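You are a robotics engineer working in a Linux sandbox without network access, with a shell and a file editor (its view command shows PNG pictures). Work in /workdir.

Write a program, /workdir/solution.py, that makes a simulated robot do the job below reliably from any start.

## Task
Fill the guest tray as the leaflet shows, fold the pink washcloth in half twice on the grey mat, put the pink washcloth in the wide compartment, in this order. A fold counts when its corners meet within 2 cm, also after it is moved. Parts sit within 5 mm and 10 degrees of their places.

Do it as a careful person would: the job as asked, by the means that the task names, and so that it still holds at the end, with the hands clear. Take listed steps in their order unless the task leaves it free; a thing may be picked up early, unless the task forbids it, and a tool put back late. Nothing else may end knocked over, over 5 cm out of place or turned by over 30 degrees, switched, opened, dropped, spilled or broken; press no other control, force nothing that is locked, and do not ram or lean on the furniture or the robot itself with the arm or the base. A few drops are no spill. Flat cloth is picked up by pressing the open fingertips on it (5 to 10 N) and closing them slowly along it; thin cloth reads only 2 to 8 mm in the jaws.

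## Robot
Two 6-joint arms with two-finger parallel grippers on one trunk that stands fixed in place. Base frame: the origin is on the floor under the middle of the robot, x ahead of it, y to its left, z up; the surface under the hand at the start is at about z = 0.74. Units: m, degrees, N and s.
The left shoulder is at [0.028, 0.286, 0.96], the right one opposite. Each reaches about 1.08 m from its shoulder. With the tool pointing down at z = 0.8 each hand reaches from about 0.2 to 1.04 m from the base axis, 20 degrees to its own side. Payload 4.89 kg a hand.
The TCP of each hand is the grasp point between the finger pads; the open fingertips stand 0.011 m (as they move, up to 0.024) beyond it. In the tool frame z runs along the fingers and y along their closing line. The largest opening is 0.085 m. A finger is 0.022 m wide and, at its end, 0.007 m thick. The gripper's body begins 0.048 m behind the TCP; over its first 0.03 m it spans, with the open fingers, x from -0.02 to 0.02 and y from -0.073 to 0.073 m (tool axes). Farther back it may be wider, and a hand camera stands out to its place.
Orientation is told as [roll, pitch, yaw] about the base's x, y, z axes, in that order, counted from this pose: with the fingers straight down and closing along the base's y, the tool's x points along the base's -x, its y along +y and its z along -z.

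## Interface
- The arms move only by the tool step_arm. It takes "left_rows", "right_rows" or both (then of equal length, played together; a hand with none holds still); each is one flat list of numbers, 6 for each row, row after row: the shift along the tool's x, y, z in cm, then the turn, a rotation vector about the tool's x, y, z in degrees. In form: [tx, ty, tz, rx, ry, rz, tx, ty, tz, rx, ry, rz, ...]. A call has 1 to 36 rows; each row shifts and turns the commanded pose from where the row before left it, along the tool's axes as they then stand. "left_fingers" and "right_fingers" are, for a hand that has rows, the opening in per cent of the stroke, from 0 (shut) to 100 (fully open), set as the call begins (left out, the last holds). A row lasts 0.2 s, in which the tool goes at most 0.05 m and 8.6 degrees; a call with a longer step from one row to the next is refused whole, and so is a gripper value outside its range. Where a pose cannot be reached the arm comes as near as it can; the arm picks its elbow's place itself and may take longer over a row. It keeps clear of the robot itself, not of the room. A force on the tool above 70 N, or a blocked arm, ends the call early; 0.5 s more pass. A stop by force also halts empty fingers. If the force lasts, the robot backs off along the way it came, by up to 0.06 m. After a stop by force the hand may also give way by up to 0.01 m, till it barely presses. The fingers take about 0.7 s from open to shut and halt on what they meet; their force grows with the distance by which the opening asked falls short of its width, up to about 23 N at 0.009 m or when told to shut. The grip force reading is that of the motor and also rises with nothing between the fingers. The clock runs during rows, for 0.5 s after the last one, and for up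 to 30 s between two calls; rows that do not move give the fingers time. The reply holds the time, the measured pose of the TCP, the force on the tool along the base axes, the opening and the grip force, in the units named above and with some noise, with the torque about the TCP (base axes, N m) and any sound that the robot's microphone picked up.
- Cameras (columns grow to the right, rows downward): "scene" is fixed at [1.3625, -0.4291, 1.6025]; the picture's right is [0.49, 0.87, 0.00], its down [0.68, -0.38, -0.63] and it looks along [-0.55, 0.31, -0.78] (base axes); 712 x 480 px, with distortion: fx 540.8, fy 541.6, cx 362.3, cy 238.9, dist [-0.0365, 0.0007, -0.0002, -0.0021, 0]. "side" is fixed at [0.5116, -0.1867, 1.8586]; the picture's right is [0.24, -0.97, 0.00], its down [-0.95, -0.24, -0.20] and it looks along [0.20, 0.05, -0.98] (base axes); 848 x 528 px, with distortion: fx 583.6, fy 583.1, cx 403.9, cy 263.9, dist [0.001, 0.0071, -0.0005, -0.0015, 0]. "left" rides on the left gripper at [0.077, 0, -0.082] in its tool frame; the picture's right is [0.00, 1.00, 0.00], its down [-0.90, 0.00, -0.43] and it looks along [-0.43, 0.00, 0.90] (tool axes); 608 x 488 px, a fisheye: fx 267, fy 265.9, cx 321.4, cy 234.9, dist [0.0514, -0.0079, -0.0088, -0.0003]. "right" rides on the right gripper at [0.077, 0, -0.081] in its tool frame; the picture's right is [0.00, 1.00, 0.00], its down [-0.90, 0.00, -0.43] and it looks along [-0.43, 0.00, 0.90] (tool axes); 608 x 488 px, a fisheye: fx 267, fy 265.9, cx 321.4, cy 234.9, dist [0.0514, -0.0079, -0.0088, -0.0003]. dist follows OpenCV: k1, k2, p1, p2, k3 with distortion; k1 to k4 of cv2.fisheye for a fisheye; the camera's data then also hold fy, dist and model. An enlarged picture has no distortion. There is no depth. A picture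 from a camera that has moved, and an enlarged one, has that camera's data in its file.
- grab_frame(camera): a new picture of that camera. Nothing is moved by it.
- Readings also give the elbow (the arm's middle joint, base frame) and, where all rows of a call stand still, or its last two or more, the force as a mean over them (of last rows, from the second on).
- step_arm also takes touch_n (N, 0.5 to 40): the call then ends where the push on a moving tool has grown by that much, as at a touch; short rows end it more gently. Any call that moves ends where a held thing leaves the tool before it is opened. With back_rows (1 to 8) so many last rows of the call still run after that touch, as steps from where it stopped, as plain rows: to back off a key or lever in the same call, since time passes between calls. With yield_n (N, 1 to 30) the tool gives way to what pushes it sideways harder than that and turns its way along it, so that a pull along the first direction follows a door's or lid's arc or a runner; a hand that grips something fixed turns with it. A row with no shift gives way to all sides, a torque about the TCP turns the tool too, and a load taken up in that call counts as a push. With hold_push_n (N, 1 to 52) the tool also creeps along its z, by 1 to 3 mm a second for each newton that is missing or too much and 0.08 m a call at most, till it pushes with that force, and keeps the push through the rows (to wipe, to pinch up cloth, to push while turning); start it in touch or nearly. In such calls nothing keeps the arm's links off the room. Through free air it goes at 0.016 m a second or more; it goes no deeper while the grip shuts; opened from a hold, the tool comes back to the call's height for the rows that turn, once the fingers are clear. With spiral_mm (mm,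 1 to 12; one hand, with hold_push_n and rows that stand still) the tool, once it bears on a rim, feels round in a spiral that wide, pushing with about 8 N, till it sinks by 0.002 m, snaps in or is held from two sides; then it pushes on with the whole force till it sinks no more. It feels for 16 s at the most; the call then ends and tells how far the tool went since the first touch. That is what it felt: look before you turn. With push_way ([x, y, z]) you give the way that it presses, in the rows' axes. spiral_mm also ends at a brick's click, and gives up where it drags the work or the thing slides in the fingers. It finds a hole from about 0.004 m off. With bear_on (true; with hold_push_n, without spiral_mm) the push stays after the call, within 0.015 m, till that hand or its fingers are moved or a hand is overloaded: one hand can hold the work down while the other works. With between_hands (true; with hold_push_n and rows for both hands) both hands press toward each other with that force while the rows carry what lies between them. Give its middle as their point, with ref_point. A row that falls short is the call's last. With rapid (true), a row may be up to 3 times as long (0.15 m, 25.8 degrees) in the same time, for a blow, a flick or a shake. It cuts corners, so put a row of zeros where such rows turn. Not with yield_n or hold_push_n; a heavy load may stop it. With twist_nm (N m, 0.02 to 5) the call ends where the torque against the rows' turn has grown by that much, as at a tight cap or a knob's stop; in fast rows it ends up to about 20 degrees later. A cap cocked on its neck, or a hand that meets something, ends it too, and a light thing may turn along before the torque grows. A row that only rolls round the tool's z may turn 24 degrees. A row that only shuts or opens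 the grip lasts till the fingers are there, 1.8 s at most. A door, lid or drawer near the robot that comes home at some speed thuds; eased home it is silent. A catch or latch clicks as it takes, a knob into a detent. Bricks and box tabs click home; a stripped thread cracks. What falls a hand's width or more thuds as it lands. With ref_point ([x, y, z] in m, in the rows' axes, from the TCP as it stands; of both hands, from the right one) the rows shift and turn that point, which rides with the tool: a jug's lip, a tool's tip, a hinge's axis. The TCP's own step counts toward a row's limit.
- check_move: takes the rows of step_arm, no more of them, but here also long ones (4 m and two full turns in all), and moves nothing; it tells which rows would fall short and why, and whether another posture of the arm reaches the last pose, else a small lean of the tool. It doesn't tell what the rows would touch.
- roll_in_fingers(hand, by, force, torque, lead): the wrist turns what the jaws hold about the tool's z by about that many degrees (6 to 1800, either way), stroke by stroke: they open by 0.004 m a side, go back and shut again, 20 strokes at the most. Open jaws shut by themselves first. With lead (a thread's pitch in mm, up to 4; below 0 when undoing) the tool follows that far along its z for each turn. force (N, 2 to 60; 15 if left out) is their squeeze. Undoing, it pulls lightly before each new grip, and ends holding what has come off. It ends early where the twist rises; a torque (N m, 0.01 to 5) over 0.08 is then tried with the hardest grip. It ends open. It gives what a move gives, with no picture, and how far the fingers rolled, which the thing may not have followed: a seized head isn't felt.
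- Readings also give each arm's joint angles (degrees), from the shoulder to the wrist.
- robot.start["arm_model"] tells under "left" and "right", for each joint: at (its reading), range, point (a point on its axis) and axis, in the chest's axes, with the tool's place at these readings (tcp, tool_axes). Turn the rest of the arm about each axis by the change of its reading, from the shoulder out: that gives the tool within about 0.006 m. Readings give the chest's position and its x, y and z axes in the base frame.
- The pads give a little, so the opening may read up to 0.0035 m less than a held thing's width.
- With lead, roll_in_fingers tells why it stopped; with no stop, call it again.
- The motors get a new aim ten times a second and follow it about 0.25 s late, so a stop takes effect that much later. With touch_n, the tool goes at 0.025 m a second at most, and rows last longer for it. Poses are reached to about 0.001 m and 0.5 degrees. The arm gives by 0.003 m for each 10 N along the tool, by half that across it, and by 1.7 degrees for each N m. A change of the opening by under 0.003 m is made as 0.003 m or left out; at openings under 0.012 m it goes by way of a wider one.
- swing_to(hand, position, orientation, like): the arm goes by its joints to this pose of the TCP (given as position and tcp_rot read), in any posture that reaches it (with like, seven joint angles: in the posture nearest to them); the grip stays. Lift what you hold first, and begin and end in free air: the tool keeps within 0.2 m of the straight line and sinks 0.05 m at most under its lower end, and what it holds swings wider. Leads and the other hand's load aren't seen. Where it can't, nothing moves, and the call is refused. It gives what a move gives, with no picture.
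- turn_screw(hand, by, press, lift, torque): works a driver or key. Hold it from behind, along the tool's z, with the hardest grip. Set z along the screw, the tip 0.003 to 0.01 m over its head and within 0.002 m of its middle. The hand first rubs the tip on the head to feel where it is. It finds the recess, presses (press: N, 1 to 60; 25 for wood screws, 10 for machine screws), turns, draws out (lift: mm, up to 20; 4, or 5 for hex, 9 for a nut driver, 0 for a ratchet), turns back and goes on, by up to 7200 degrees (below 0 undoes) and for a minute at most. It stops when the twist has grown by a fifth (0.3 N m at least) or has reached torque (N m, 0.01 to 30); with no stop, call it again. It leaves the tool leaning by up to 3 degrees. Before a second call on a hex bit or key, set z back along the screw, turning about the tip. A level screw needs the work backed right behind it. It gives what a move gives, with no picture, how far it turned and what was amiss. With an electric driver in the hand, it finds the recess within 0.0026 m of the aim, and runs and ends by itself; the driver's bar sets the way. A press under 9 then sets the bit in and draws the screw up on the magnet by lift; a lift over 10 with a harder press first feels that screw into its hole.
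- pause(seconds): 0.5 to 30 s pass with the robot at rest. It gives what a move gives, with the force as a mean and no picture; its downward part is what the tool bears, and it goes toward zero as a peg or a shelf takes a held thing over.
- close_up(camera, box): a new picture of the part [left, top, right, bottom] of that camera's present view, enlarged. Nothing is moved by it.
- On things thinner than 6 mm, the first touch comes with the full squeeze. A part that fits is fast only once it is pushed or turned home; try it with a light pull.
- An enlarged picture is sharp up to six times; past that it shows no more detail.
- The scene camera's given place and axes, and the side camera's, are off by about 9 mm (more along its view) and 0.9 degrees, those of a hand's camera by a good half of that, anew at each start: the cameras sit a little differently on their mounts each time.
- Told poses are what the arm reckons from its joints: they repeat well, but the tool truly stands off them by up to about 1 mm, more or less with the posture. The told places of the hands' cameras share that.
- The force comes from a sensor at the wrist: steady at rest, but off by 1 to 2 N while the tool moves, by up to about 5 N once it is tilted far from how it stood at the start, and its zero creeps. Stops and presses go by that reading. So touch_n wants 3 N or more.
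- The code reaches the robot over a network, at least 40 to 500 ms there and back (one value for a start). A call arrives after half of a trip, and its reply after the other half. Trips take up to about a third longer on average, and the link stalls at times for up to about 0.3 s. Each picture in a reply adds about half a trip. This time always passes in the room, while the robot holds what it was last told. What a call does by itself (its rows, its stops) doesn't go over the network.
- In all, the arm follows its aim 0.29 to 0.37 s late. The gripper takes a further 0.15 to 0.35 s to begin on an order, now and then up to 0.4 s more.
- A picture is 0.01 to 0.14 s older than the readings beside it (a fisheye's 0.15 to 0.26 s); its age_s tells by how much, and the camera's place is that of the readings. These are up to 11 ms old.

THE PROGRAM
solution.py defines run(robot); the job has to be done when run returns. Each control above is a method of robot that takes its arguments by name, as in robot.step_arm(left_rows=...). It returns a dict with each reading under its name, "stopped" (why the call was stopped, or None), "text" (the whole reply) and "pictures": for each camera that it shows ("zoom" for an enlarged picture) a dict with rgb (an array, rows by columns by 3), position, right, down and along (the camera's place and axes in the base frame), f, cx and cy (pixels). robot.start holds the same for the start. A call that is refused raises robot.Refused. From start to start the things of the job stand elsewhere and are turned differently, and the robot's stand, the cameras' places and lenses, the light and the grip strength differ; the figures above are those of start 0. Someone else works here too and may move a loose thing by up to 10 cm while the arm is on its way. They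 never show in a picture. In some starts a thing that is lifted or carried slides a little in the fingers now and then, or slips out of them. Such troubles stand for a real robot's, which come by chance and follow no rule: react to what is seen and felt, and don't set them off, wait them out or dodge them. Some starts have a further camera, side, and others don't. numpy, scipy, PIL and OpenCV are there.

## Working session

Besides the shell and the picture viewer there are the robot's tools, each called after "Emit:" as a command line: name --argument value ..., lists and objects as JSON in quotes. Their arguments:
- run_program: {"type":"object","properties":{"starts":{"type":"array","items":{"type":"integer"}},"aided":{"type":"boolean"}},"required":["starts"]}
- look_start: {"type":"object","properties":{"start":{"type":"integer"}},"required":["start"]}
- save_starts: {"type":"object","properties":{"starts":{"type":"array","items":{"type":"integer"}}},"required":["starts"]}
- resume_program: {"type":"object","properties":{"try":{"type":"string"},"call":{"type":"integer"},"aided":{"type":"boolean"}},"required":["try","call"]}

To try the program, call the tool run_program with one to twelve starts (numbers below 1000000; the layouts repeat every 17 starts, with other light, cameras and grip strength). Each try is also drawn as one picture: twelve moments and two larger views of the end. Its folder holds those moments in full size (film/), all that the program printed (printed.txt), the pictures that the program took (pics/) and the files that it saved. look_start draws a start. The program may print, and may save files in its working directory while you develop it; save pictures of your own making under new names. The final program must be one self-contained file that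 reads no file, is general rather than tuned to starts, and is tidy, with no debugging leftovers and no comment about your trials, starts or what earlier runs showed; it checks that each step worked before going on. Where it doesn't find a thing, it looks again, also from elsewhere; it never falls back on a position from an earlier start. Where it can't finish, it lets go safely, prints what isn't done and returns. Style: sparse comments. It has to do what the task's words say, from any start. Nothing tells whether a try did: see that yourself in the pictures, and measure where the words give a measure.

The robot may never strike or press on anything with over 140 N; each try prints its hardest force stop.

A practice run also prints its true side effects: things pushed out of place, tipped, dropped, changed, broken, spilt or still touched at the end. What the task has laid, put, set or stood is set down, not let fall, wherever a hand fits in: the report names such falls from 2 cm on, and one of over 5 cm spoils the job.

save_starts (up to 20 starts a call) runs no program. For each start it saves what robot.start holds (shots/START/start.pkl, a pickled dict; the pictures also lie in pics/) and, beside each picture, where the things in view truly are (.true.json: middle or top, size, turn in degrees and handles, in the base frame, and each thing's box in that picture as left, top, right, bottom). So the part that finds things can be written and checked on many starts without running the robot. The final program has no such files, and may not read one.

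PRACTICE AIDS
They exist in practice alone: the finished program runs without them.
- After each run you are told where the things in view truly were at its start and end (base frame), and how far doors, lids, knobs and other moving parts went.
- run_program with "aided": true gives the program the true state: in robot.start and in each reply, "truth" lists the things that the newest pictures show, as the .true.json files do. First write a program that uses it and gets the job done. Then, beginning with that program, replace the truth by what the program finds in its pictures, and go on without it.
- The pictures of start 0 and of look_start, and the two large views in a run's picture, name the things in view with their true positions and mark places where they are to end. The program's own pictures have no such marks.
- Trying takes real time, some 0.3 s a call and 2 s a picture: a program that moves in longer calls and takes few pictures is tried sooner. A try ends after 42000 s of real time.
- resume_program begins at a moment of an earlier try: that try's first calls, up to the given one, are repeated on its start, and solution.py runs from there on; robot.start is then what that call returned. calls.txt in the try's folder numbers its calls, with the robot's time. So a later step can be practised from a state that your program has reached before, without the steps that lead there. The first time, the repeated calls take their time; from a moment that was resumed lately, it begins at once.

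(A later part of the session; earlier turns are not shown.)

```bash
cd /workdir && cat src/h_cloth.py && cat src/z_run.py
```

```text
# ---------------------------------------------------------------- the washcloth

AHEAD, LEFT = np.eye(3)[:2]
FLAT, HALVED, QUARTERED = (0.26, 0.26), (0.135, 0.265), (0.14, 0.145)
LAST_FOOTHOLD = MAT_SIDE / 2 - 0.006


def corner(outline, x, y):
    """The outline's corner toward a diagonal; where layers differ, as far out as any of them reaches."""
    outward = outline * [x, y, 0]
    near = np.linalg.norm(outward - outward[outward.sum(axis=1).argmax()], axis=1) < 0.018
    return outward[near].max(axis=0) * [x, y, 0]


def edge(outline, at, out, half=0.011):
    """How far out the outline reaches within a finger's width of the line through a point."""
    return (outline[np.abs((outline - at) @ np.cross(UP, out)) < half] @ out).max()


def foothold(rim, gap):
    """How far out the outer finger comes down: beside the cloth's rim, but not against the side of the mat."""
    return rim + gap if rim > MAT_SIDE / 2 + 0.02 else min(rim + gap, LAST_FOOTHOLD)


def measures(outline, size):
    """Whether the outline is a rectangle of about that depth and width."""
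    far_left, far_right, near_right, near_left = (corner(outline, *way) for way in ((1, 1), (1, -1), (-1, -1), (-1, 1)))
    sides = np.linalg.norm([[far_left - near_left, far_left - far_right],
                            [far_right - near_right, near_left - near_right]], axis=2)
    note_sides(sides)
    return np.abs(sides - size).max() < 0.022


class Folder:
    """Works in the mat's axes (x away from the robot, y to its left, z from the table up), later in the tray's."""

    def __init__(self, rig, table):
        self.rig, self.table = rig, table
        self.axes, self.skew = frame(), 0.0

    @staticmethod
    def squared(pose, period, yaw=0):
        return frame(vec(pose[:2, 3], TABLE_Z), yaw=wrap(yaw_of(pose) + yaw, period))

    def outline(self, view, middle, half, height):
        """The outline of the largest pink patch around a point, taken to lie at that height."""
        middle = carry(self.axes, middle)[:2]
        plan = Plan([view], middle - half, middle + half, 0.001)
        mask = cv2.morphologyEx((plan.layer(height, "pink") > 0.5).astype(np.uint8), cv2.MORPH_OPEN, np.ones((3, 3)))
        loops = cv2.findContours(mask, cv2.RETR_EXTERNAL, cv2.CHAIN_APPROX_NONE)[0]
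        if not loops or max(map(cv2.contourArea, loops)) < 600:
            raise Mishap("the washcloth is not in sight")
        columns, rows = max(loops, key=cv2.contourArea)[:, 0].T
        return carry(inverse(self.axes), plan.points(height)[rows, columns]) * [1, 1, 0]

    def glance(self, hand, middle, half, height):
        view = self.rig.look(hand, carry(self.axes, middle + oblong(2 * half, 2 * half, height)))
        outline = self.outline(view, middle, half, height)
        note_cloth("glance", self, outline, view)
        return outline

    def survey(self, hand, middle, size, height):
        """The outline of the whole cloth, which has to be of that size; if it isn't, another look is taken."""
        half = max(size) / 2 + 0.05
        for yaw, farther in ((0, 0), (25, 0.06), (-25, 0.06)):
            target = carry(self.axes, middle)
            pose = viewpoint(target, 0.2 + 0.8 * half + farther, yaw_of(self.axes) + yaw, 0)
            self.table.travel(hand, within_reach(hand, pose, target), -1, STROKE, rest=3)
            outline = self.glance(hand, middle, half + farther, height)
            if measures(outline, size):
                return outline
            middle = outline.mean(axis=0)
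        raise Trouble("the washcloth does not lie as it should")

    def tool(self, hand, tip, out, lean, opening=0.0, level=False):
        """Fingertips at a point, closing along out, the outer finger lower by lean; tilted as the reach needs."""
        axes = turn(np.cross(UP, out) * lean) @ tool_axes(-90 if out[0] else 0)
        poses = [self.axes @ frame(tip, turn(out * tilt) @ axes) @ frame(-UP * tip_length(opening))
                 for tilt in sorted(range(-24, 25), key=abs)]
        if level:
            return next((pose for pose in poses if reachable(hand, pose, 0.004)), poses[0])
        return within_reach(hand, poses[0], carry(self.axes, tip))

    def tip(self, hand):
        return carry(inverse(self.axes) @ self.rig.pose(hand), UP * tip_length(self.rig.opening(hand)))

    def hover(self, spots, out, opening, lean):
        table = self.table
        self.rig.go({hand: [table.aloft(hand, self.rig.pose(hand)),
                            table.aloft(hand, self.tool(hand, spot, out, lean, opening, True))]
                     for hand, spot in spots.items()}, openings=dict.fromkeys(spots, opening), rest=3)

    def work_jaws(self, hands, way, openings, **options):
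        """Take the jaws through some openings, moving the hands so that the finger opposite to way stays put."""
        rig, way = self.rig, self.axes[:3, :3] @ way
        for before, after in zip(openings, openings[1:]):
            poses = {hand: shifted(rig.pose(hand), way * (after - before) / 2) for hand in hands}
            paths = {hand: [within_reach(hand, pose, carry(pose, UP * tip_length(after)), 0)] * 2
                     for hand, pose in poses.items()}
            stop = rig.play(paths, dict.fromkeys(hands, after), **options)
            if stop and "hold_push_n" in options:
                raise Mishap(stop)

    def pinch(self, spots, out, opening, lean, steps, thickness):
        """Press the open fingertips on the cloth's edge and close them; with steps, the inner one stays put."""
        rig = self.rig
        tools = {hand: self.tool(hand, spot, out, lean, opening, True) for hand, spot in spots.items()}
        rig.go({hand: [shifted(tool, UP * 0.03), tool @ frame(-UP * 0.004 - UP * 0.001 * lean)]
                for hand, tool in tools.items()})
        rig.play({hand: [rig.pose(hand)] * 7 for hand in spots}, hold_push_n=7)
        note_cloth("press", self)
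        self.work_jaws(spots, out, np.linspace(opening, 0.008, steps + 1), hold_push_n=7)
        rig.play({hand: [rig.pose(hand)] * (2 if steps else 5) for hand in spots}, dict.fromkeys(spots, 0), hold_push_n=7)
        note_cloth("shut", self)
        if not all(thickness[0] < rig.opening(hand) < thickness[1] for hand in spots):
            self.release(spots, out, opening)
            raise Mishap("the washcloth was not pinched")

    def draw(self, tips, out, waypoints, step=0.025, rest=1):
        """Carry the held edge: the waypoints are (way outward from the tips, height, lean)."""
        self.rig.go({hand: [self.tool(hand, tip + out * way + UP * height, out, lean) for way, height, lean in waypoints]
                     for hand, tip in tips.items()}, step, rest=rest)
        if any(self.rig.opening(hand) < 0.0015 for hand in tips):
            raise Mishap("the washcloth slipped out")

    def release(self, hands, way, opening):
        """Let the pinched flap unroll along way while the other finger stays on the cloth, then rise."""
        rig = self.rig
        note_cloth("down", self)
        self.work_jaws(hands, way, np.linspace(max(map(rig.opening, hands)), opening, 4))
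        note_cloth("open", self)
        rig.go({hand: [within_reach(hand, shifted(rig.pose(hand), UP * 0.09))] for hand in hands}, 0.02)
        note_cloth("away", self)

    def first_fold(self):
        """Both hands draw the cloth nearer by its near corners, then lay those on the far ones.

        The top layer goes a little to the right, as the second fold will push it out to the left.
        """
        self.axes, out, opening, inset = self.squared(self.table.at[MAT], 90), -AHEAD, 0.04, 0.02

        def spot(outline, side):
            at = corner(outline, -1, side) - LEFT * side * inset
            return vec(opening / 2 - foothold(edge(outline, at, out), 0.006), at[1], 0.006)

        whole = self.survey("left", UP * 0, FLAT, 0.006)
        spots = {hand: spot(whole, side) for hand, side in SIDE.items()}
        self.hover(spots, out, opening, 4)
        flaps = {}
        for hand, side in SIDE.items():
            outline = self.glance(hand, corner(whole, -1, side), 0.05, 0.006)
            if np.linalg.norm(corner(outline, -1, side) - corner(whole, -1, side)) > 0.015:
                raise Mishap("the washcloth has been moved")
            spots[hand] = spot(outline, side)
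            flaps[hand] = spots[hand][0] + opening / 2 - corner(outline, -1, side)[0]
        self.pinch(spots, out, opening, 4, 0, (0.002, 0.009))
        half = np.linalg.norm(self.tip("left") - self.tip("right")) / 2
        tips = {hand: vec(-0.008, 0.006 + side * half, 0) for hand, side in SIDE.items()}
        start = np.mean([spot[0] for spot in spots.values()])
        self.draw(tips, out, [(-0.005 - start, 0.06, 4), (0.186, 0.12, 4)], rest=3)
        note_cloth("dragged", self)
        far = {hand: corner(self.glance(hand, tips[hand] + LEFT * side * inset, 0.055, 0.006), 1, side)
               for hand, side in SIDE.items()}
        middle, along = (far["left"] + far["right"]) / 2 - LEFT * PRM['shift'], unit(far["left"] - far["right"])
        tips = {hand: middle + along * side * half + out * (flaps[hand] + PRM['flap1'] + PRM['side1'] * side) for hand, side in SIDE.items()}
        self.skew = far["right"][0] - far["left"][0]
        self.draw(tips, out, [(0.1, 0.125, 10), (0, PRM['z1'], 20)])
        self.release(SIDE, -out, 0.06)

    def second_fold(self):
        """The left hand draws the doubled cloth to the left, then lays its left edge on its right one."""
        out, opening, inset = LEFT, 0.048, 0.06
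        outline = self.survey("left", AHEAD * -0.07, HALVED, 0.009)
        far_left = corner(outline, 1, 1)
        overhang = np.clip(far_left[1] - corner(outline, 1, -1)[1] - FLAT[1], 0, 0.015)
        spot = far_left - AHEAD * inset
        rim = edge(outline, spot, out)
        inner = foothold(rim, 0.006) - opening
        spots, flap = {"left": vec(spot[0], inner + opening / 2, 0.007)}, rim - inner
        self.hover(spots, out, opening, 8)
        self.pinch(spots, out, opening, 8, 4, (0.005, 0.014))
        right = -edge(outline, spot, -out)
        tips = {"left": vec(spot[0], max(right + 0.008, self.room_for_hand() - MAT_SIDE / 2), 0)}
        self.draw(tips, out, [(inner - right, 0.022, 8)], 0.02)
        note_cloth("dragged", self)
        self.draw(tips, out, [(inner - right - 0.03, 0.075, 4), (0.135, 0.12, 0)], rest=3)
        far_right = corner(self.glance("left", tips["left"] + vec(inset - 0.02, -0.02, 0), 0.06, 0.017), 1, -1)
        tips = {"left": vec(spot[0] + self.skew + PRM['x2'], far_right[1] + overhang + flap + PRM['flap2'], 0)}
        self.draw(tips, out, [(0, PRM['z2'], 10)])
        self.release(tips, -out, 0.066)
        self.pat("left", vec(far_right[0] - 0.065, far_right[1] + PRM['pat'], 0))

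    def pat(self, hand, flush):
        """Push the stack's right side to a point with the sides of the open fingers, which evens up its layers."""
        def tool(back, height):
            tip = flush - LEFT * (0.011 + back)
            slant = abs(self.tool(hand, tip + UP * height, -AHEAD, 0, 0.066, True)[2, 0])
            return self.tool(hand, tip + UP * (height + 0.011 * slant), -AHEAD, 0, 0.066, True)

        self.rig.go({hand: [tool(0.04, 0.11), tool(0.04, 0.006)]}, 0.03, rest=0)
        self.rig.go({hand: [tool(0, 0.006)]}, 0.005)
        note_cloth("pushed", self)
        self.rig.go({hand: [tool(0.012, 0.006), tool(0.012, 0.1)]}, 0.03)
        note_cloth("pat", self)

    def room_for_hand(self):
        """How far in from the mat's right side the cloth has to lie for the right hand to take it there."""
        for margin in np.arange(0.03, 0.15, 0.005):
            tool = self.tool("right", vec(-0.06, margin + 0.022 - MAT_SIDE / 2, 0.01), -LEFT, 12, 0.062, True)
            if self.table.clearance(carry(tool, hand_skin(0.062)), MAT) > 0.015:
                break
        return margin

    def put_away(self):
        """The right hand takes the stack by its open side and draws it, toward the robot, into the compartment."""
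        table, out, opening = self.table, -LEFT, PRM['open3']
        self.axes = self.squared(table.at[MAT], 90)
        table.look_at_tray()
        outline = self.survey("right", vec(-0.07, self.room_for_hand() - 0.085, 0), QUARTERED, 0.018)
        spot = corner(outline, 1, -1) - AHEAD * 0.05
        spot[1] = opening / 2 - foothold(edge(outline, spot, out), 0.008)
        spots, tips = {"right": spot + UP * 0.01}, {"right": spot}
        self.hover(spots, out, opening, 12)
        self.pinch(spots, out, opening, 12, 4, (0.009, 0.02))
        compartment = self.squared(table.at[TRAY] @ frame(COMPARTMENT_MIDDLE), 180, 90)
        behind = compartment[1, 3] < table.at[TRAY][1, 3]
        height = table.safe_height() + 0.11 - TABLE_Z if behind else 0.17
        self.draw(tips, out, [(-0.045, 0.09, 12), (-0.06, height, 15)])
        note_cloth("up", self)
        self.axes, out = compartment, -AHEAD
        tips = {"right": LEFT * -0.013}
        self.draw(tips, out, [(-0.09, height, 20)], 0.03)
        self.draw(tips, out, [(-0.09, 0.125, 20), (-0.045, 0.1, 15), (-0.005, 0.065, 12)], 0.02, 0)
        self.draw(tips, out, [(0.015, PRM['z3'] * 0.7 + 0.018, 12), (0.028, PRM['z3'], 12)], 0.01)
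        self.release(tips, out, opening - 0.006)
        if np.abs(self.survey("right", UP * 0, QUARTERED, 0.02)).max() > 0.105:
            raise Trouble("the washcloth hangs over the compartment's rim")


# ---------------------------------------------------------------- the job

def attempt(table, step):
    for _ in range(3):
        try:
            return step()
        except Mishap as mishap:
            print(f"Looking again: {mishap}")
            table.let_go()
    raise Trouble("three attempts at it went wrong")


def run(robot):
    rig = Rig(robot)
    table = Table(rig)
    folder = Folder(rig, table)
    to_do = {"find the things": table.survey,
             "fill the tray": Filler(rig, table).fill,
             "fold the washcloth once": folder.first_fold,
             "fold it again": folder.second_fold,
             "put it in the wide compartment": folder.put_away}
    try:
        for name in list(to_do):
            attempt(table, to_do[name])
            note_step(table, name)
            del to_do[name]
    except Trouble as trouble:
        print(f"Stopped: {trouble}. Not done: {', '.join(to_do)}.")
    with suppress(Trouble):
        table.let_go()
```

Emit:
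run_program --starts '[77,70,57,74,46,49,53,56,59,63,66,69]' --aided true

```text
start 77: the program ran to its end; ended at 561 s after 272 calls; force stops 0; side effects: none; picture: runs/029_start77/film.png
truly, at the start (base frame, m): guest tray middle [0.901, -0.317, 0.754], turned -81.0 degrees; travel shampoo bottle middle [0.706, 0.145, 0.781], turned 2.0 degrees; travel conditioner bottle middle [0.683, 0.015, 0.781], turned -149.0 degrees; travel lotion bottle middle [0.698, -0.064, 0.781], turned 4.0 degrees; nail brush middle [0.693, -0.391, 0.754], turned 30.0 degrees; lip balm middle [0.629, -0.082, 0.768], turned 171.0 degrees; rinsing cup middle [0.679, -0.141, 0.778], turned -3.0 degrees; soap dish middle [0.713, -0.217, 0.751], turned -89.0 degrees; guest soap middle [0.651, -0.296, 0.751], turned -118.0 degrees; cup lid middle [0.669, -0.493, 0.753], turned 24.0 degrees; pink washcloth middle [0.887, 0.094, 0.746], its own corners [[0.746, 0.223, 0.746], [0.756, -0.037, 0.746], [1.019, -0.031, 0.746], [1.009, 0.229, 0.746]], 100% lying open; grey mat top [0.885, 0.095, 0.743], turned -90.0 degrees; wide compartment top [0.89, -0.242, 0.746], turned -81.0 degrees
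truly, at the end (base frame, m): guest tray middle [0.899, -0.318, 0.754], turned -82.0 degrees; travel shampoo bottle middle [0.976, -0.36, 0.787], turned -49.0 degrees; travel conditioner bottle middle [0.984, -0.408, 0.787], turned 144.0 degrees; travel lotion bottle middle [0.991, -0.455, 0.787], turned -18.0 degrees; nail brush middle [0.928, -0.394, 0.76], turned 99.0 degrees; lip balm middle [0.939, -0.464, 0.774], turned 149.0 degrees; rinsing cup middle [0.857, -0.388, 0.784], turned -10.0 degrees; soap dish middle [0.869, -0.462, 0.757], turned -81.0 degrees; guest soap middle [0.869, -0.462, 0.769], turned -82.0 degrees; cup lid middle [0.857, -0.387, 0.828], turned 32.0 degrees; pink washcloth middle [0.878, -0.246, 0.759], its own corners [[0.813, -0.312, 0.761], [0.823, -0.315, 0.754], [0.829, -0.313, 0.749], [0.828, -0.312, 0.769]], 26% lying open; grey mat top [0.885, 0.095, 0.743], turned -90.0 degrees; wide compartment top [0.888, -0.243, 0.746], turned -82.0 degrees; leaflet middle [1.169, -0.211, 0.873], turned -95.0 degrees
[52] t136 dish spiral 0.006 
[54] t141 dish slid 0.006 
[116] t252 balm spiral 0.000 
[132] t280 tray moved 0.973 err  0.7 -0.6 -1.2 yaw 0.3 lean 0.0/0 z 0.74
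real 2119 s, calls 272

start 70: the program ran to its end; ended at 505 s after 243 calls; force stops 0; side effects: none; picture: runs/029_start70/film.png
truly, at the start (base frame, m): guest tray middle [0.912, -0.295, 0.754], turned -91.0 degrees; travel shampoo bottle middle [0.699, 0.065, 0.781], turned 146.0 degrees; travel conditioner bottle middle [0.733, -0.054, 0.781], turned -156.0 degrees; travel lotion bottle middle [0.725, 0.156, 0.781], turned -86.0 degrees; nail brush middle [0.744, -0.363, 0.754], turned 8.0 degrees; lip balm middle [0.713, 0.219, 0.768], turned 100.0 degrees; rinsing cup middle [0.743, -0.118, 0.778], turned -89.0 degrees; soap dish middle [0.708, -0.212, 0.751], turned -17.0 degrees; guest soap middle [0.733, -0.295, 0.751], turned -93.0 degrees; cup lid middle [0.743, -0.487, 0.753], turned 163.0 degrees; pink washcloth middle [0.943, 0.105, 0.746], its own corners [[0.803, 0.234, 0.746], [0.811, -0.025, 0.746], [1.074, -0.02, 0.746], [1.065, 0.24, 0.746]], 100% lying open; grey mat top [0.935, 0.095, 0.743], turned -90.0 degrees; wide compartment top [0.913, -0.219, 0.746], turned -91.0 degrees
truly, at the end (base frame, m): guest tray middle [0.912, -0.295, 0.754], turned -91.0 degrees; travel shampoo bottle middle [0.981, -0.349, 0.787], turned 86.0 degrees; travel conditioner bottle middle [0.98, -0.398, 0.787], turned 143.0 degrees; travel lotion bottle middle [0.979, -0.445, 0.787], turned -133.0 degrees; nail brush middle [0.928, -0.374, 0.76], turned 89.0 degrees; lip balm middle [0.927, -0.447, 0.774], turned 39.0 degrees; rinsing cup middle [0.859, -0.357, 0.784], turned -134.0 degrees; soap dish middle [0.857, -0.432, 0.757], turned -91.0 degrees; guest soap middle [0.857, -0.431, 0.769], turned -91.0 degrees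; cup lid middle [0.859, -0.357, 0.828], turned 176.0 degrees; pink washcloth middle [0.897, -0.217, 0.76], its own corners [[0.83, -0.274, 0.761], [0.828, -0.271, 0.755], [0.833, -0.264, 0.749], [0.84, -0.275, 0.778]], 26% lying open; grey mat top [0.935, 0.095, 0.743], turned -90.0 degrees; wide compartment top [0.913, -0.219, 0.746], turned -91.0 degrees; leaflet middle [1.219, -0.253, 0.873], turned -94.0 degrees
real 2000 s, calls 243

start 57: the program ran to its end; ended at 523 s after 243 calls; force stops 0; side effects: none; picture: runs/029_start57/film.png
truly, at the start (base frame, m): guest tray middle [0.903, -0.168, 0.754], turned -89.0 degrees; travel shampoo bottle middle [0.635, 0.109, 0.781], turned 11.0 degrees; travel conditioner bottle middle [0.649, 0.305, 0.781], turned 51.0 degrees; travel lotion bottle middle [0.628, 0.188, 0.781], turned 84.0 degrees; nail brush middle [0.734, -0.388, 0.754], turned 104.0 degrees; lip balm middle [0.699, 0.299, 0.768], turned 80.0 degrees; rinsing cup middle [0.616, -0.003, 0.778], turned -45.0 degrees; soap dish middle [0.73, -0.058, 0.751], turned -68.0 degrees; guest soap middle [0.651, -0.206, 0.751], turned -17.0 degrees; cup lid middle [0.742, -0.25, 0.753], turned 84.0 degrees; pink washcloth middle [0.887, 0.194, 0.746], its own corners [[0.746, 0.323, 0.746], [0.756, 0.063, 0.746], [1.019, 0.069, 0.746], [1.009, 0.329, 0.746]], 100% lying open; grey mat top [0.885, 0.195, 0.743], turned -90.0 degrees; wide compartment top [0.902, -0.092, 0.746], turned -89.0 degrees
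truly, at the end (base frame, m): guest tray middle [0.903, -0.169, 0.754], turned -89.0 degrees; travel shampoo bottle middle [0.974, -0.221, 0.787], turned -34.0 degrees; travel conditioner bottle middle [0.975, -0.268, 0.787], turned -39.0 degrees; travel lotion bottle middle [0.975, -0.316, 0.787], turned 54.0 degrees; nail brush middle [0.923, -0.248, 0.76], turned 91.0 degrees; lip balm middle [0.923, -0.32, 0.774], turned 50.0 degrees; rinsing cup middle [0.853, -0.232, 0.784], turned -60.0 degrees; soap dish middle [0.853, -0.307, 0.757], turned -89.0 degrees; guest soap middle [0.853, -0.307, 0.769], turned -89.0 degrees; cup lid middle [0.852, -0.232, 0.828], turned 85.0 degrees; pink washcloth middle [0.879, -0.094, 0.758], its own corners [[0.811, -0.151, 0.761], [0.807, -0.155, 0.755], [0.814, -0.154, 0.749], [0.825, -0.149, 0.77]], 28% lying open; grey mat top [0.885, 0.195, 0.743], turned -90.0 degrees; wide compartment top [0.902, -0.093, 0.746], turned -89.0 degrees; leaflet middle [1.146, -0.162, 0.873], turned -93.0 degrees
real 2010 s, calls 243

start 74: the program ran to its end; ended at 520 s after 228 calls; force stops 0; side effects: none; picture: runs/029_start74/film.png
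truly, at the start (base frame, m): guest tray middle [0.903, -0.168, 0.754], turned -89.0 degrees; travel shampoo bottle middle [0.635, 0.109, 0.781], turned 11.0 degrees; travel conditioner bottle middle [0.649, 0.305, 0.781], turned 51.0 degrees; travel lotion bottle middle [0.628, 0.188, 0.781], turned 84.0 degrees; nail brush middle [0.734, -0.388, 0.754], turned 104.0 degrees; lip balm middle [0.699, 0.299, 0.768], turned 80.0 degrees; rinsing cup middle [0.616, -0.003, 0.778], turned -45.0 degrees; soap dish middle [0.73, -0.058, 0.751], turned -68.0 degrees; guest soap middle [0.651, -0.206, 0.751], turned -17.0 degrees; cup lid middle [0.742, -0.25, 0.753], turned 84.0 degrees; pink washcloth middle [0.887, 0.194, 0.746], its own corners [[0.746, 0.323, 0.746], [0.756, 0.063, 0.746], [1.019, 0.069, 0.746], [1.009, 0.329, 0.746]], 100% lying open; grey mat top [0.885, 0.195, 0.743], turned -90.0 degrees; wide compartment top [0.902, -0.092, 0.746], turned -89.0 degrees
truly, at the end (base frame, m): guest tray middle [0.889, -0.166, 0.754], turned -86.0 degrees; travel shampoo bottle middle [0.963, -0.215, 0.787], turned 45.0 degrees; travel conditioner bottle middle [0.965, -0.263, 0.787], turned 70.0 degrees; travel lotion bottle middle [0.969, -0.31, 0.787], turned 53.0 degrees; nail brush middle [0.912, -0.243, 0.76], turned 94.0 degrees; lip balm middle [0.916, -0.315, 0.774], turned 53.0 degrees; rinsing cup middle [0.841, -0.232, 0.784], turned -54.0 degrees; soap dish middle [0.847, -0.307, 0.757], turned -86.0 degrees; guest soap middle [0.846, -0.307, 0.769], turned -86.0 degrees; cup lid middle [0.841, -0.232, 0.828], turned 86.0 degrees; pink washcloth middle [0.81, 0.133, 0.756], its own corners [[0.863, 0.061, 0.758], [0.873, 0.072, 0.757], [0.871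, 0.076, 0.746], [0.861, 0.071, 0.764]], 27% lying open; grey mat top [0.885, 0.195, 0.743], turned -90.0 degrees; wide compartment top [0.884, -0.09, 0.746], turned -86.0 degrees
   [220] stopped: stopped in row 8 (left hand): the held thing left the tool; the commanded pose is now the measured one
Looking again: stopped in row 8 (left hand): the held thing left the tool; the commanded pose is now the measured one
Stopped: the washcloth does not lie as it should. Not done: fold it again, put it in the wide compartment.
real 1745 s, calls 228

start 46: the program ran to its end; ended at 490 s after 243 calls; force stops 0; side effects: none; picture: runs/029_start46/film.png
truly, at the start (base frame, m): guest tray middle [0.904, -0.24, 0.754], turned 87.0 degrees; travel shampoo bottle middle [0.729, 0.015, 0.781], turned 75.0 degrees; travel conditioner bottle middle [0.713, 0.155, 0.781], turned -139.0 degrees; travel lotion bottle middle [0.691, 0.259, 0.781], turned 101.0 degrees; nail brush middle [0.739, -0.349, 0.754], turned -94.0 degrees; lip balm middle [0.747, 0.061, 0.768], turned 113.0 degrees; rinsing cup middle [0.713, -0.072, 0.778], turned -101.0 degrees; soap dish middle [0.712, -0.166, 0.751], turned -95.0 degrees; guest soap middle [0.709, -0.245, 0.751], turned -101.0 degrees; cup lid middle [0.821, -0.528, 0.753], turned -152.0 degrees; pink washcloth middle [0.937, 0.144, 0.746], its own corners [[0.796, 0.273, 0.746], [0.806, 0.013, 0.746], [1.069, 0.019, 0.746], [1.059, 0.279, 0.746]], 100% lying open; grey mat top [0.935, 0.145, 0.743], turned -90.0 degrees; wide compartment top [0.9, -0.315, 0.746], turned 87.0 degrees
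truly, at the end (base frame, m): guest tray middle [0.904, -0.24, 0.754], turned 87.0 degrees; travel shampoo bottle middle [0.837, -0.183, 0.787], turned 102.0 degrees; travel conditioner bottle middle [0.839, -0.135, 0.787], turned -111.0 degrees; travel lotion bottle middle [0.843, -0.086, 0.787], turned 71.0 degrees; nail brush middle [0.89, -0.159, 0.76], turned -93.0 degrees; lip balm middle [0.894, -0.088, 0.774], turned 95.0 degrees; rinsing cup middle [0.96, -0.18, 0.784], turned -105.0 degrees; soap dish middle [0.964, -0.104, 0.757], turned -93.0 degrees; guest soap middle [0.963, -0.104, 0.769], turned -93.0 degrees; cup lid middle [0.96, -0.179, 0.828], turned -125.0 degrees; pink washcloth middle [0.883, -0.313, 0.759], its own corners [[0.807, -0.365, 0.76], [0.815, -0.368, 0.754], [0.823, -0.369, 0.749], [0.821, -0.371, 0.766]], 27% lying open; grey mat top [0.935, 0.145, 0.743], turned -90.0 degrees; wide compartment top [0.9, -0.315, 0.746], turned 87.0 degrees; leaflet middle [1.185, -0.246, 0.873], turned -84.0 degrees
real 1930 s, calls 243

start 49: the program ran to its end; ended at 738 s after 350 calls; force stops 0; side effects: none; picture: runs/029_start49/film.png
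truly, at the start (base frame, m): guest tray middle [0.92, -0.279, 0.754], turned 72.0 degrees; travel shampoo bottle middle [0.729, 0.423, 0.781], turned 114.0 degrees; travel conditioner bottle middle [0.676, 0.025, 0.781], turned -174.0 degrees; travel lotion bottle middle [0.695, 0.109, 0.781], turned -60.0 degrees; nail brush middle [0.673, -0.188, 0.754], turned 99.0 degrees; lip balm middle [0.743, 0.283, 0.768], turned -9.0 degrees; rinsing cup middle [0.668, -0.06, 0.778], turned 173.0 degrees; soap dish middle [0.869, 0.019, 0.751], turned -14.0 degrees; guest soap middle [0.742, 0.01, 0.751], turned 92.0 degrees; cup lid middle [0.708, -0.374, 0.753], turned 121.0 degrees; pink washcloth middle [0.947, 0.233, 0.746], its own corners [[0.804, 0.359, 0.746], [0.819, 0.1, 0.746], [1.081, 0.111, 0.746], [1.066, 0.371, 0.746]], 100% lying open; grey mat top [0.935, 0.245, 0.743], turned -90.0 degrees; wide compartment top [0.897, -0.352, 0.746], turned 72.0 degrees
truly, at the end (base frame, m): guest tray middle [0.917, -0.274, 0.754], turned 72.0 degrees; travel shampoo bottle middle [0.867, -0.202, 0.787], turned 98.0 degrees; travel conditioner bottle middle [0.882, -0.156, 0.787], turned -162.0 degrees; travel lotion bottle middle [0.896, -0.11, 0.787], turned -77.0 degrees; nail brush middle [0.924, -0.193, 0.76], turned 73.0 degrees; lip balm middle [0.946, -0.125, 0.774], turned -28.0 degrees; rinsing cup middle [0.986, -0.229, 0.784], turned 155.0 degrees; soap dish middle [1.009, -0.158, 0.757], turned -108.0 degrees; guest soap middle [1.008, -0.158, 0.769], turned -108.0 degrees; cup lid middle [0.987, -0.23, 0.828], turned 134.0 degrees; pink washcloth middle [0.866, 0.181, 0.756], its own corners [[0.927, 0.109, 0.761], [0.929, 0.124, 0.753], [0.932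, 0.125, 0.746], [0.923, 0.122, 0.767]], 27% lying open; grey mat top [0.935, 0.245, 0.743], turned -90.0 degrees; wide compartment top [0.895, -0.346, 0.746], turned 72.0 degrees
[59] t137 dish spiral 0.008 
[61] t142 dish slid 0.005 
[68] t157 dish spiral 0.006 
[70] t162 dish slid 0.006 
[72] t164 dish held 1.035 err  5.2  0.3 -3.9 yaw 0.1 lean 9.4/10 z 0.783
[77] t189 dish spiral 0.006 
[78] t189 dish held 1.117 err  6.3 -0.3 -0.4 yaw 0.0 lean 9.0/12 z 0.746
[79] t193 dish slid 0.006 
[81] t196 tray moved 0.773 err -1.1 -0.5 -0.3 yaw -0.2 lean 0.0/0 z 0.74
[105] t243 dish spiral 0.006 
[113] t259 dish spiral 0.005 
[115] t263 dish slid 0.005 
[117] t265 dish held 1.023 err  4.2  0.3 -3.3 yaw 0.1 lean 9.7/10 z 0.783
[119] t269 dish held 1.122 err  6.7 -0.8 -2.2 yaw -0.9 lean 1.4/1 z 0.772
[122] t291 dish spiral 0.005 
[124] t296 dish slid 0.005 
[126] t299 dish held 0.860 err  5.3 -1.1 -3.5 yaw -1.0 lean 11.4/9 z 0.786
[147] t336 tray moved 0.908 err -0.2 -0.2 -0.5 yaw 0.5 lean 0.0/0 z 0.74
[221] t478 tray moved 0.000 err -0.2 -0.2 -0.5 yaw 0.5 lean 0.0/0 z 0.74
Stopped: the washcloth does not lie as it should. Not done: put it in the wide compartment.
real 2321 s, calls 350

start 53: the program ran to its end; ended at 542 s after 243 calls; force stops 0; side effects: none; picture: runs/029_start53/film.png
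truly, at the start (base frame, m): guest tray middle [0.912, -0.295, 0.754], turned -91.0 degrees; travel shampoo bottle middle [0.699, 0.065, 0.781], turned 146.0 degrees; travel conditioner bottle middle [0.733, -0.054, 0.781], turned -156.0 degrees; travel lotion bottle middle [0.725, 0.156, 0.781], turned -86.0 degrees; nail brush middle [0.744, -0.363, 0.754], turned 8.0 degrees; lip balm middle [0.713, 0.219, 0.768], turned 100.0 degrees; rinsing cup middle [0.743, -0.118, 0.778], turned -89.0 degrees; soap dish middle [0.708, -0.212, 0.751], turned -17.0 degrees; guest soap middle [0.733, -0.295, 0.751], turned -93.0 degrees; cup lid middle [0.743, -0.487, 0.753], turned 163.0 degrees; pink washcloth middle [0.943, 0.105, 0.746], its own corners [[0.803, 0.234, 0.746], [0.811, -0.025, 0.746], [1.074, -0.02, 0.746], [1.065, 0.24, 0.746]], 100% lying open; grey mat top [0.935, 0.095, 0.743], turned -90.0 degrees; wide compartment top [0.913, -0.219, 0.746], turned -91.0 degrees
truly, at the end (base frame, m): guest tray middle [0.912, -0.295, 0.754], turned -91.0 degrees; travel shampoo bottle middle [0.981, -0.35, 0.787], turned 100.0 degrees; travel conditioner bottle middle [0.98, -0.397, 0.787], turned 144.0 degrees; travel lotion bottle middle [0.979, -0.445, 0.787], turned -131.0 degrees; nail brush middle [0.928, -0.374, 0.76], turned 89.0 degrees; lip balm middle [0.926, -0.446, 0.774], turned 41.0 degrees; rinsing cup middle [0.858, -0.356, 0.784], turned -135.0 degrees; soap dish middle [0.857, -0.432, 0.757], turned -91.0 degrees; guest soap middle [0.857, -0.432, 0.769], turned -92.0 degrees; cup lid middle [0.859, -0.356, 0.828], turned 176.0 degrees; pink washcloth middle [0.892, -0.221, 0.758], its own corners [[0.82, -0.272, 0.76], [0.819, -0.277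, 0.753], [0.83, -0.281, 0.749], [0.831, -0.272, 0.771]], 27% lying open; grey mat top [0.935, 0.095, 0.743], turned -90.0 degrees; wide compartment top [0.913, -0.219, 0.746], turned -91.0 degrees; leaflet middle [1.219, -0.253, 0.873], turned -94.0 degrees
real 2102 s, calls 243

start 56: the program ran to its end; ended at 571 s after 243 calls; force stops 0; side effects: none; picture: runs/029_start56/film.png
truly, at the start (base frame, m): guest tray middle [0.899, -0.142, 0.754], turned -95.0 degrees; travel shampoo bottle middle [0.62, 0.081, 0.781], turned 170.0 degrees; travel conditioner bottle middle [0.685, 0.252, 0.781], turned -160.0 degrees; travel lotion bottle middle [0.665, 0.334, 0.781], turned -143.0 degrees; nail brush middle [0.709, -0.239, 0.754], turned 166.0 degrees; lip balm middle [0.691, 0.161, 0.768], turned -87.0 degrees; rinsing cup middle [0.72, 0.041, 0.778], turned 69.0 degrees; soap dish middle [0.675, -0.063, 0.751], turned -66.0 degrees; guest soap middle [0.698, -0.149, 0.751], turned -107.0 degrees; cup lid middle [0.646, -0.421, 0.753], turned -72.0 degrees; pink washcloth middle [0.896, 0.231, 0.746], its own corners [[0.754, 0.359, 0.746], [0.766, 0.099, 0.746], [1.028, 0.107, 0.746], [1.017, 0.367, 0.746]], 100% lying open; grey mat top [0.885, 0.245, 0.743], turned -90.0 degrees; wide compartment top [0.905, -0.067, 0.746], turned -95.0 degrees
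truly, at the end (base frame, m): guest tray middle [0.899, -0.142, 0.754], turned -95.0 degrees; travel shampoo bottle middle [0.964, -0.201, 0.787], turned -135.0 degrees; travel conditioner bottle middle [0.961, -0.249, 0.787], turned 119.0 degrees; travel lotion bottle middle [0.957, -0.297, 0.787], turned 166.0 degrees; nail brush middle [0.91, -0.222, 0.76], turned -94.0 degrees; lip balm middle [0.905, -0.295, 0.774], turned -122.0 degrees; rinsing cup middle [0.842, -0.201, 0.784], turned 49.0 degrees; soap dish middle [0.837, -0.276, 0.757], turned -94.0 degrees; guest soap middle [0.835, -0.276, 0.769], turned -94.0 degrees; cup lid middle [0.843, -0.201, 0.828], turned -47.0 degrees; pink washcloth middle [0.889, -0.065, 0.759], its own corners [[0.821, -0.122, 0.759], [0.821, -0.121, 0.754], [0.829, -0.125, 0.749], [0.833, -0.125, 0.769]], 27% lying open; grey mat top [0.885, 0.245, 0.743], turned -90.0 degrees; wide compartment top [0.905, -0.067, 0.746], turned -95.0 degrees; leaflet middle [1.148, -0.13, 0.873], turned -89.0 degrees
real 2093 s, calls 243

start 59: the program ran to its end; ended at 550 s after 262 calls; force stops 0; side effects: none; picture: runs/029_start59/film.png
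truly, at the start (base frame, m): guest tray middle [0.918, -0.223, 0.754], turned -92.0 degrees; travel shampoo bottle middle [0.621, 0.12, 0.781], turned 113.0 degrees; travel conditioner bottle middle [0.627, 0.25, 0.781], turned -33.0 degrees; travel lotion bottle middle [0.68, 0.143, 0.781], turned 32.0 degrees; nail brush middle [0.683, -0.293, 0.754], turned -7.0 degrees; lip balm middle [0.787, 0.379, 0.768], turned 23.0 degrees; rinsing cup middle [0.655, 0.028, 0.778], turned -124.0 degrees; soap dish middle [0.71, -0.08, 0.751], turned -65.0 degrees; guest soap middle [0.678, -0.185, 0.751], turned -71.0 degrees; cup lid middle [0.742, -0.428, 0.753], turned -1.0 degrees; pink washcloth middle [0.884, 0.182, 0.746], its own corners [[0.745, 0.312, 0.746], [0.751, 0.053, 0.746], [1.014, 0.056, 0.746], [1.007, 0.316, 0.746]], 100% lying open; grey mat top [0.885, 0.195, 0.743], turned -90.0 degrees; wide compartment top [0.92, -0.147, 0.746], turned -92.0 degrees
truly, at the end (base frame, m): guest tray middle [0.918, -0.223, 0.754], turned -92.0 degrees; travel shampoo bottle middle [0.985, -0.278, 0.787], turned 52.0 degrees; travel conditioner bottle middle [0.984, -0.326, 0.787], turned -140.0 degrees; travel lotion bottle middle [0.983, -0.374, 0.787], turned 1.0 degrees; nail brush middle [0.933, -0.303, 0.76], turned -92.0 degrees; lip balm middle [0.931, -0.375, 0.774], turned -83.0 degrees; rinsing cup middle [0.863, -0.284, 0.784], turned -156.0 degrees; soap dish middle [0.861, -0.359, 0.757], turned -92.0 degrees; guest soap middle [0.86, -0.359, 0.769], turned -92.0 degrees; cup lid middle [0.863, -0.284, 0.828], turned 13.0 degrees; pink washcloth middle [0.901, -0.149, 0.759], its own corners [[0.828, -0.204, 0.76], [0.833, -0.206, 0.754],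 [0.838, -0.206, 0.749], [0.842, -0.203, 0.769]], 27% lying open; grey mat top [0.885, 0.195, 0.743], turned -90.0 degrees; wide compartment top [0.92, -0.147, 0.746], turned -92.0 degrees; leaflet middle [1.15, -0.106, 0.873], turned -89.0 degrees
real 2078 s, calls 262

start 63: the program ran to its end; ended at 496 s after 243 calls; force stops 0; side effects: none; picture: runs/029_start63/film.png
truly, at the start (base frame, m): guest tray middle [0.904, -0.24, 0.754], turned 87.0 degrees; travel shampoo bottle middle [0.729, 0.015, 0.781], turned 75.0 degrees; travel conditioner bottle middle [0.713, 0.155, 0.781], turned -139.0 degrees; travel lotion bottle middle [0.691, 0.259, 0.781], turned 101.0 degrees; nail brush middle [0.739, -0.349, 0.754], turned -94.0 degrees; lip balm middle [0.747, 0.061, 0.768], turned 113.0 degrees; rinsing cup middle [0.713, -0.072, 0.778], turned -101.0 degrees; soap dish middle [0.712, -0.166, 0.751], turned -95.0 degrees; guest soap middle [0.709, -0.245, 0.751], turned -101.0 degrees; cup lid middle [0.821, -0.528, 0.753], turned -152.0 degrees; pink washcloth middle [0.937, 0.144, 0.746], its own corners [[0.796, 0.273, 0.746], [0.806, 0.013, 0.746], [1.069, 0.019, 0.746], [1.059, 0.279, 0.746]], 100% lying open; grey mat top [0.935, 0.145, 0.743], turned -90.0 degrees; wide compartment top [0.9, -0.315, 0.746], turned 87.0 degrees
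truly, at the end (base frame, m): guest tray middle [0.904, -0.24, 0.754], turned 87.0 degrees; travel shampoo bottle middle [0.836, -0.183, 0.787], turned 101.0 degrees; travel conditioner bottle middle [0.84, -0.134, 0.787], turned -112.0 degrees; travel lotion bottle middle [0.842, -0.087, 0.787], turned 67.0 degrees; nail brush middle [0.891, -0.16, 0.76], turned -93.0 degrees; lip balm middle [0.893, -0.087, 0.774], turned 95.0 degrees; rinsing cup middle [0.959, -0.179, 0.784], turned -104.0 degrees; soap dish middle [0.964, -0.104, 0.757], turned -93.0 degrees; guest soap middle [0.963, -0.105, 0.769], turned -93.0 degrees; cup lid middle [0.96, -0.18, 0.828], turned -126.0 degrees; pink washcloth middle [0.886, -0.316, 0.759], its own corners [[0.811, -0.371, 0.759], [0.819, -0.372, 0.754], [0.826, -0.374, 0.749], [0.826, -0.374, 0.767]], 27% lying open; grey mat top [0.935, 0.145, 0.743], turned -90.0 degrees; wide compartment top [0.9, -0.315, 0.746], turned 87.0 degrees; leaflet middle [1.185, -0.246, 0.873], turned -84.0 degrees
real 1950 s, calls 243

start 66: the program ran to its end; ended at 750 s after 367 calls; force stops 0; side effects: none; picture: runs/029_start66/film.png
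truly, at the start (base frame, m): guest tray middle [0.92, -0.279, 0.754], turned 72.0 degrees; travel shampoo bottle middle [0.729, 0.423, 0.781], turned 114.0 degrees; travel conditioner bottle middle [0.676, 0.025, 0.781], turned -174.0 degrees; travel lotion bottle middle [0.695, 0.109, 0.781], turned -60.0 degrees; nail brush middle [0.673, -0.188, 0.754], turned 99.0 degrees; lip balm middle [0.743, 0.283, 0.768], turned -9.0 degrees; rinsing cup middle [0.668, -0.06, 0.778], turned 173.0 degrees; soap dish middle [0.869, 0.019, 0.751], turned -14.0 degrees; guest soap middle [0.742, 0.01, 0.751], turned 92.0 degrees; cup lid middle [0.708, -0.374, 0.753], turned 121.0 degrees; pink washcloth middle [0.947, 0.233, 0.746], its own corners [[0.804, 0.359, 0.746], [0.819, 0.1, 0.746], [1.081, 0.111, 0.746], [1.066, 0.371, 0.746]], 100% lying open; grey mat top [0.935, 0.245, 0.743], turned -90.0 degrees; wide compartment top [0.897, -0.352, 0.746], turned 72.0 degrees
truly, at the end (base frame, m): guest tray middle [0.92, -0.279, 0.754], turned 72.0 degrees; travel shampoo bottle middle [0.87, -0.207, 0.787], turned 95.0 degrees; travel conditioner bottle middle [0.884, -0.161, 0.787], turned -163.0 degrees; travel lotion bottle middle [0.899, -0.116, 0.787], turned -78.0 degrees; nail brush middle [0.927, -0.198, 0.76], turned 72.0 degrees; lip balm middle [0.949, -0.13, 0.774], turned -32.0 degrees; rinsing cup middle [0.989, -0.235, 0.784], turned 156.0 degrees; soap dish middle [1.012, -0.164, 0.757], turned -108.0 degrees; guest soap middle [1.011, -0.163, 0.769], turned -108.0 degrees; cup lid middle [0.989, -0.235, 0.828], turned 89.0 degrees; pink washcloth middle [0.881, -0.343, 0.759], its own corners [[0.798, -0.386, 0.758], [0.807, -0.389, 0.752],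 [0.816, -0.388, 0.749], [0.809, -0.391, 0.768]], 27% lying open; grey mat top [0.935, 0.245, 0.743], turned -90.0 degrees; wide compartment top [0.897, -0.352, 0.746], turned 72.0 degrees; leaflet middle [1.196, -0.145, 0.873], turned -91.0 degrees
   [46] stopped: stopped in row 7 (right hand): the held thing left the tool; the commanded pose is now the measured one
Looking again: stopped in row 7 (right hand): the held thing left the tool; the commanded pose is now the measured one
   [101] stopped: stopped in row 9 (right hand): the held thing left the tool; the commanded pose is now the measured one
Looking again: stopped in row 9 (right hand): the held thing left the tool; the commanded pose is now the measured one
[195] t404 tray moved 0.000 err -0.3  0.0 -0.8 yaw 0.0 lean 0.0/0 z 0.74
[199] t411 tray moved 0.000 err -0.3  0.0 -0.8 yaw 0.0 lean 0.0/0 z 0.74
[203] t417 tray moved 0.000 err -0.3  0.0 -0.8 yaw 0.0 lean 0.0/0 z 0.74
[207] t423 tray moved 0.000 err -0.3  0.0 -0.8 yaw 0.0 lean 0.0/0 z 0.74
real 2552 s, calls 367

start 69: the program ran to its end; ended at 530 s after 229 calls; force stops 0; side effects: none; picture: runs/029_start69/film.png
truly, at the start (base frame, m): guest tray middle [0.908, -0.192, 0.754], turned -92.0 degrees; travel shampoo bottle middle [0.661, 0.272, 0.781], turned -86.0 degrees; travel conditioner bottle middle [0.644, 0.076, 0.781], turned 113.0 degrees; travel lotion bottle middle [0.686, 0.171, 0.781], turned -52.0 degrees; nail brush middle [0.707, -0.242, 0.754], turned -16.0 degrees; lip balm middle [0.663, 0.226, 0.768], turned -136.0 degrees; rinsing cup middle [0.658, -0.021, 0.778], turned 76.0 degrees; soap dish middle [0.722, -0.116, 0.751], turned -113.0 degrees; guest soap middle [0.727, -0.327,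 0.751], turned 83.0 degrees; cup lid middle [0.776, -0.47, 0.753], turned -48.0 degrees; pink washcloth middle [0.891, 0.183, 0.746], its own corners [[0.756, 0.316, 0.746], [0.756, 0.057, 0.746], [1.019, 0.054, 0.746], [1.018, 0.314, 0.746]], 100% lying open; grey mat top [0.885, 0.195, 0.743], turned -90.0 degrees; wide compartment top [0.911, -0.116, 0.746], turned -92.0 degrees
truly, at the end (base frame, m): guest tray middle [0.908, -0.192, 0.754], turned -92.0 degrees; travel shampoo bottle middle [0.976, -0.247, 0.787], turned -146.0 degrees; travel conditioner bottle middle [0.976, -0.295, 0.787], turned 36.0 degrees; travel lotion bottle middle [0.974, -0.342, 0.787], turned -83.0 degrees; nail brush middle [0.924, -0.271, 0.76], turned -92.0 degrees; lip balm middle [0.922, -0.343, 0.774], turned 163.0 degrees; rinsing cup middle [0.854, -0.252, 0.784], turned 44.0 degrees; soap dish middle [0.852, -0.327, 0.757], turned -92.0 degrees; guest soap middle [0.851, -0.328, 0.769], turned 88.0 degrees; cup lid middle [0.855, -0.252, 0.828], turned -35.0 degrees; pink washcloth middle [0.815, 0.134, 0.756], its own corners [[0.877, 0.069, 0.76], [0.877, 0.074, 0.753], [0.876, 0.073, 0.746], [0.877, 0.082, 0.765]], 27% lying open; grey mat top [0.885, 0.195, 0.743], turned -90.0 degrees; wide compartment top [0.911, -0.116, 0.746], turned -92.0 degrees
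Stopped: the washcloth does not lie as it should. Not done: put it in the wide compartment.
real 1701 s, calls 229
```

```bash
cd /workdir && ls runs | grep 029 && python3 cl.py 029
```

```text
029_start46
029_start49
029_start53
029_start56
029_start57
029_start59
029_start63
029_start66
029_start69
029_start70
029_start74
029_start77
029_start46 f1 s6/8 x-2/-2 | [ ] o6,19,10 l1,-1,-1 =19 | [ ] o4,16,5 l0,-2,-1 =16 | [z17 w13.1 z27] o8,16,2 l-1,-3,2 =16
029_start49 f1 s4/6 x-5/0 | [ ] o3,20,7 l-3,-5,-9 =20 | [ ] o1,16,3 l-3,-5,-9 =16
029_start53 f1 s7/10 x-2/3 | [ ] o7,9,0 l0,-4,-10 =12 | [ ] o6,8,-1 l-1,-4,-10 =11 | [z20 w14.1 z37] o12,11,0 l-4,-9,-9 =14
029_start56 f1 s7/9 x1/4 | [ ] o7,18,9 l2,0,-4 =18 | [ ] o5,13,4 l3,0,-2 =13 | [z6 w11.9 z10] o8,8,-4 l-3,-2,0 =12
029_start57 f1 s5/6 x1/3 | [ ] o5,9,-1 l4,-1,-5 =10 | [ ] o3,6,-4 l3,0,-5 =11 | [z6 w16.6 z22] o7,3,-11 l0,-4,-5 =18
029_start59 f1 s3/6 x0/1 | [ ] o3,18,6 l2,-4,-6 =18 | [ ] o1,11,0 l2,-3,-5 =11 | [z6 w13.2 z14] o5,10,-4 l0,-2,-3 =14
029_start63 f1 s6/7 x-3/4 | [ ] o5,18,9 l1,1,-5 =18 | [ ] o5,17,6 l0,0,-4 =17 | [z18 w12.0 z35] o7,15,0 l-1,-2,0 =15
029_start66 f1 s6/9 x0/4 | [ ] o6,20,13 l2,0,-6 =20 | [ ] o3,14,5 l2,-1,-6 =14 | [z6 w12.7 z9] o8,18,6 l3,3,5 =18
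029_start69 f1 s3/6 x-2/2 | [ ] o2,10,-2 l1,1,0 =12 | [ ] o-1,4,-9 l1,1,2 =13
029_start70 f1 s6/9 x-2/3 | [ ] o6,12,5 l0,2,-1 =12 | [ ] o4,5,-3 l0,2,0 =8 | [z6 w11.9 z16] o4,2,-8 l7,10,10 =12
029_start74 f1 s6/9 x4/1 | [ ] o2,16,7 l4,-8,-11 =18
029_start77 f1 s5/7 x0/3 | [ ] o4,20,9 l3,0,-3 =20 | [ ] o2,17,6 l3,0,-3 =17 | [z16 w11.5 z30] o6,16,1 l1,-3,-1 =16
```

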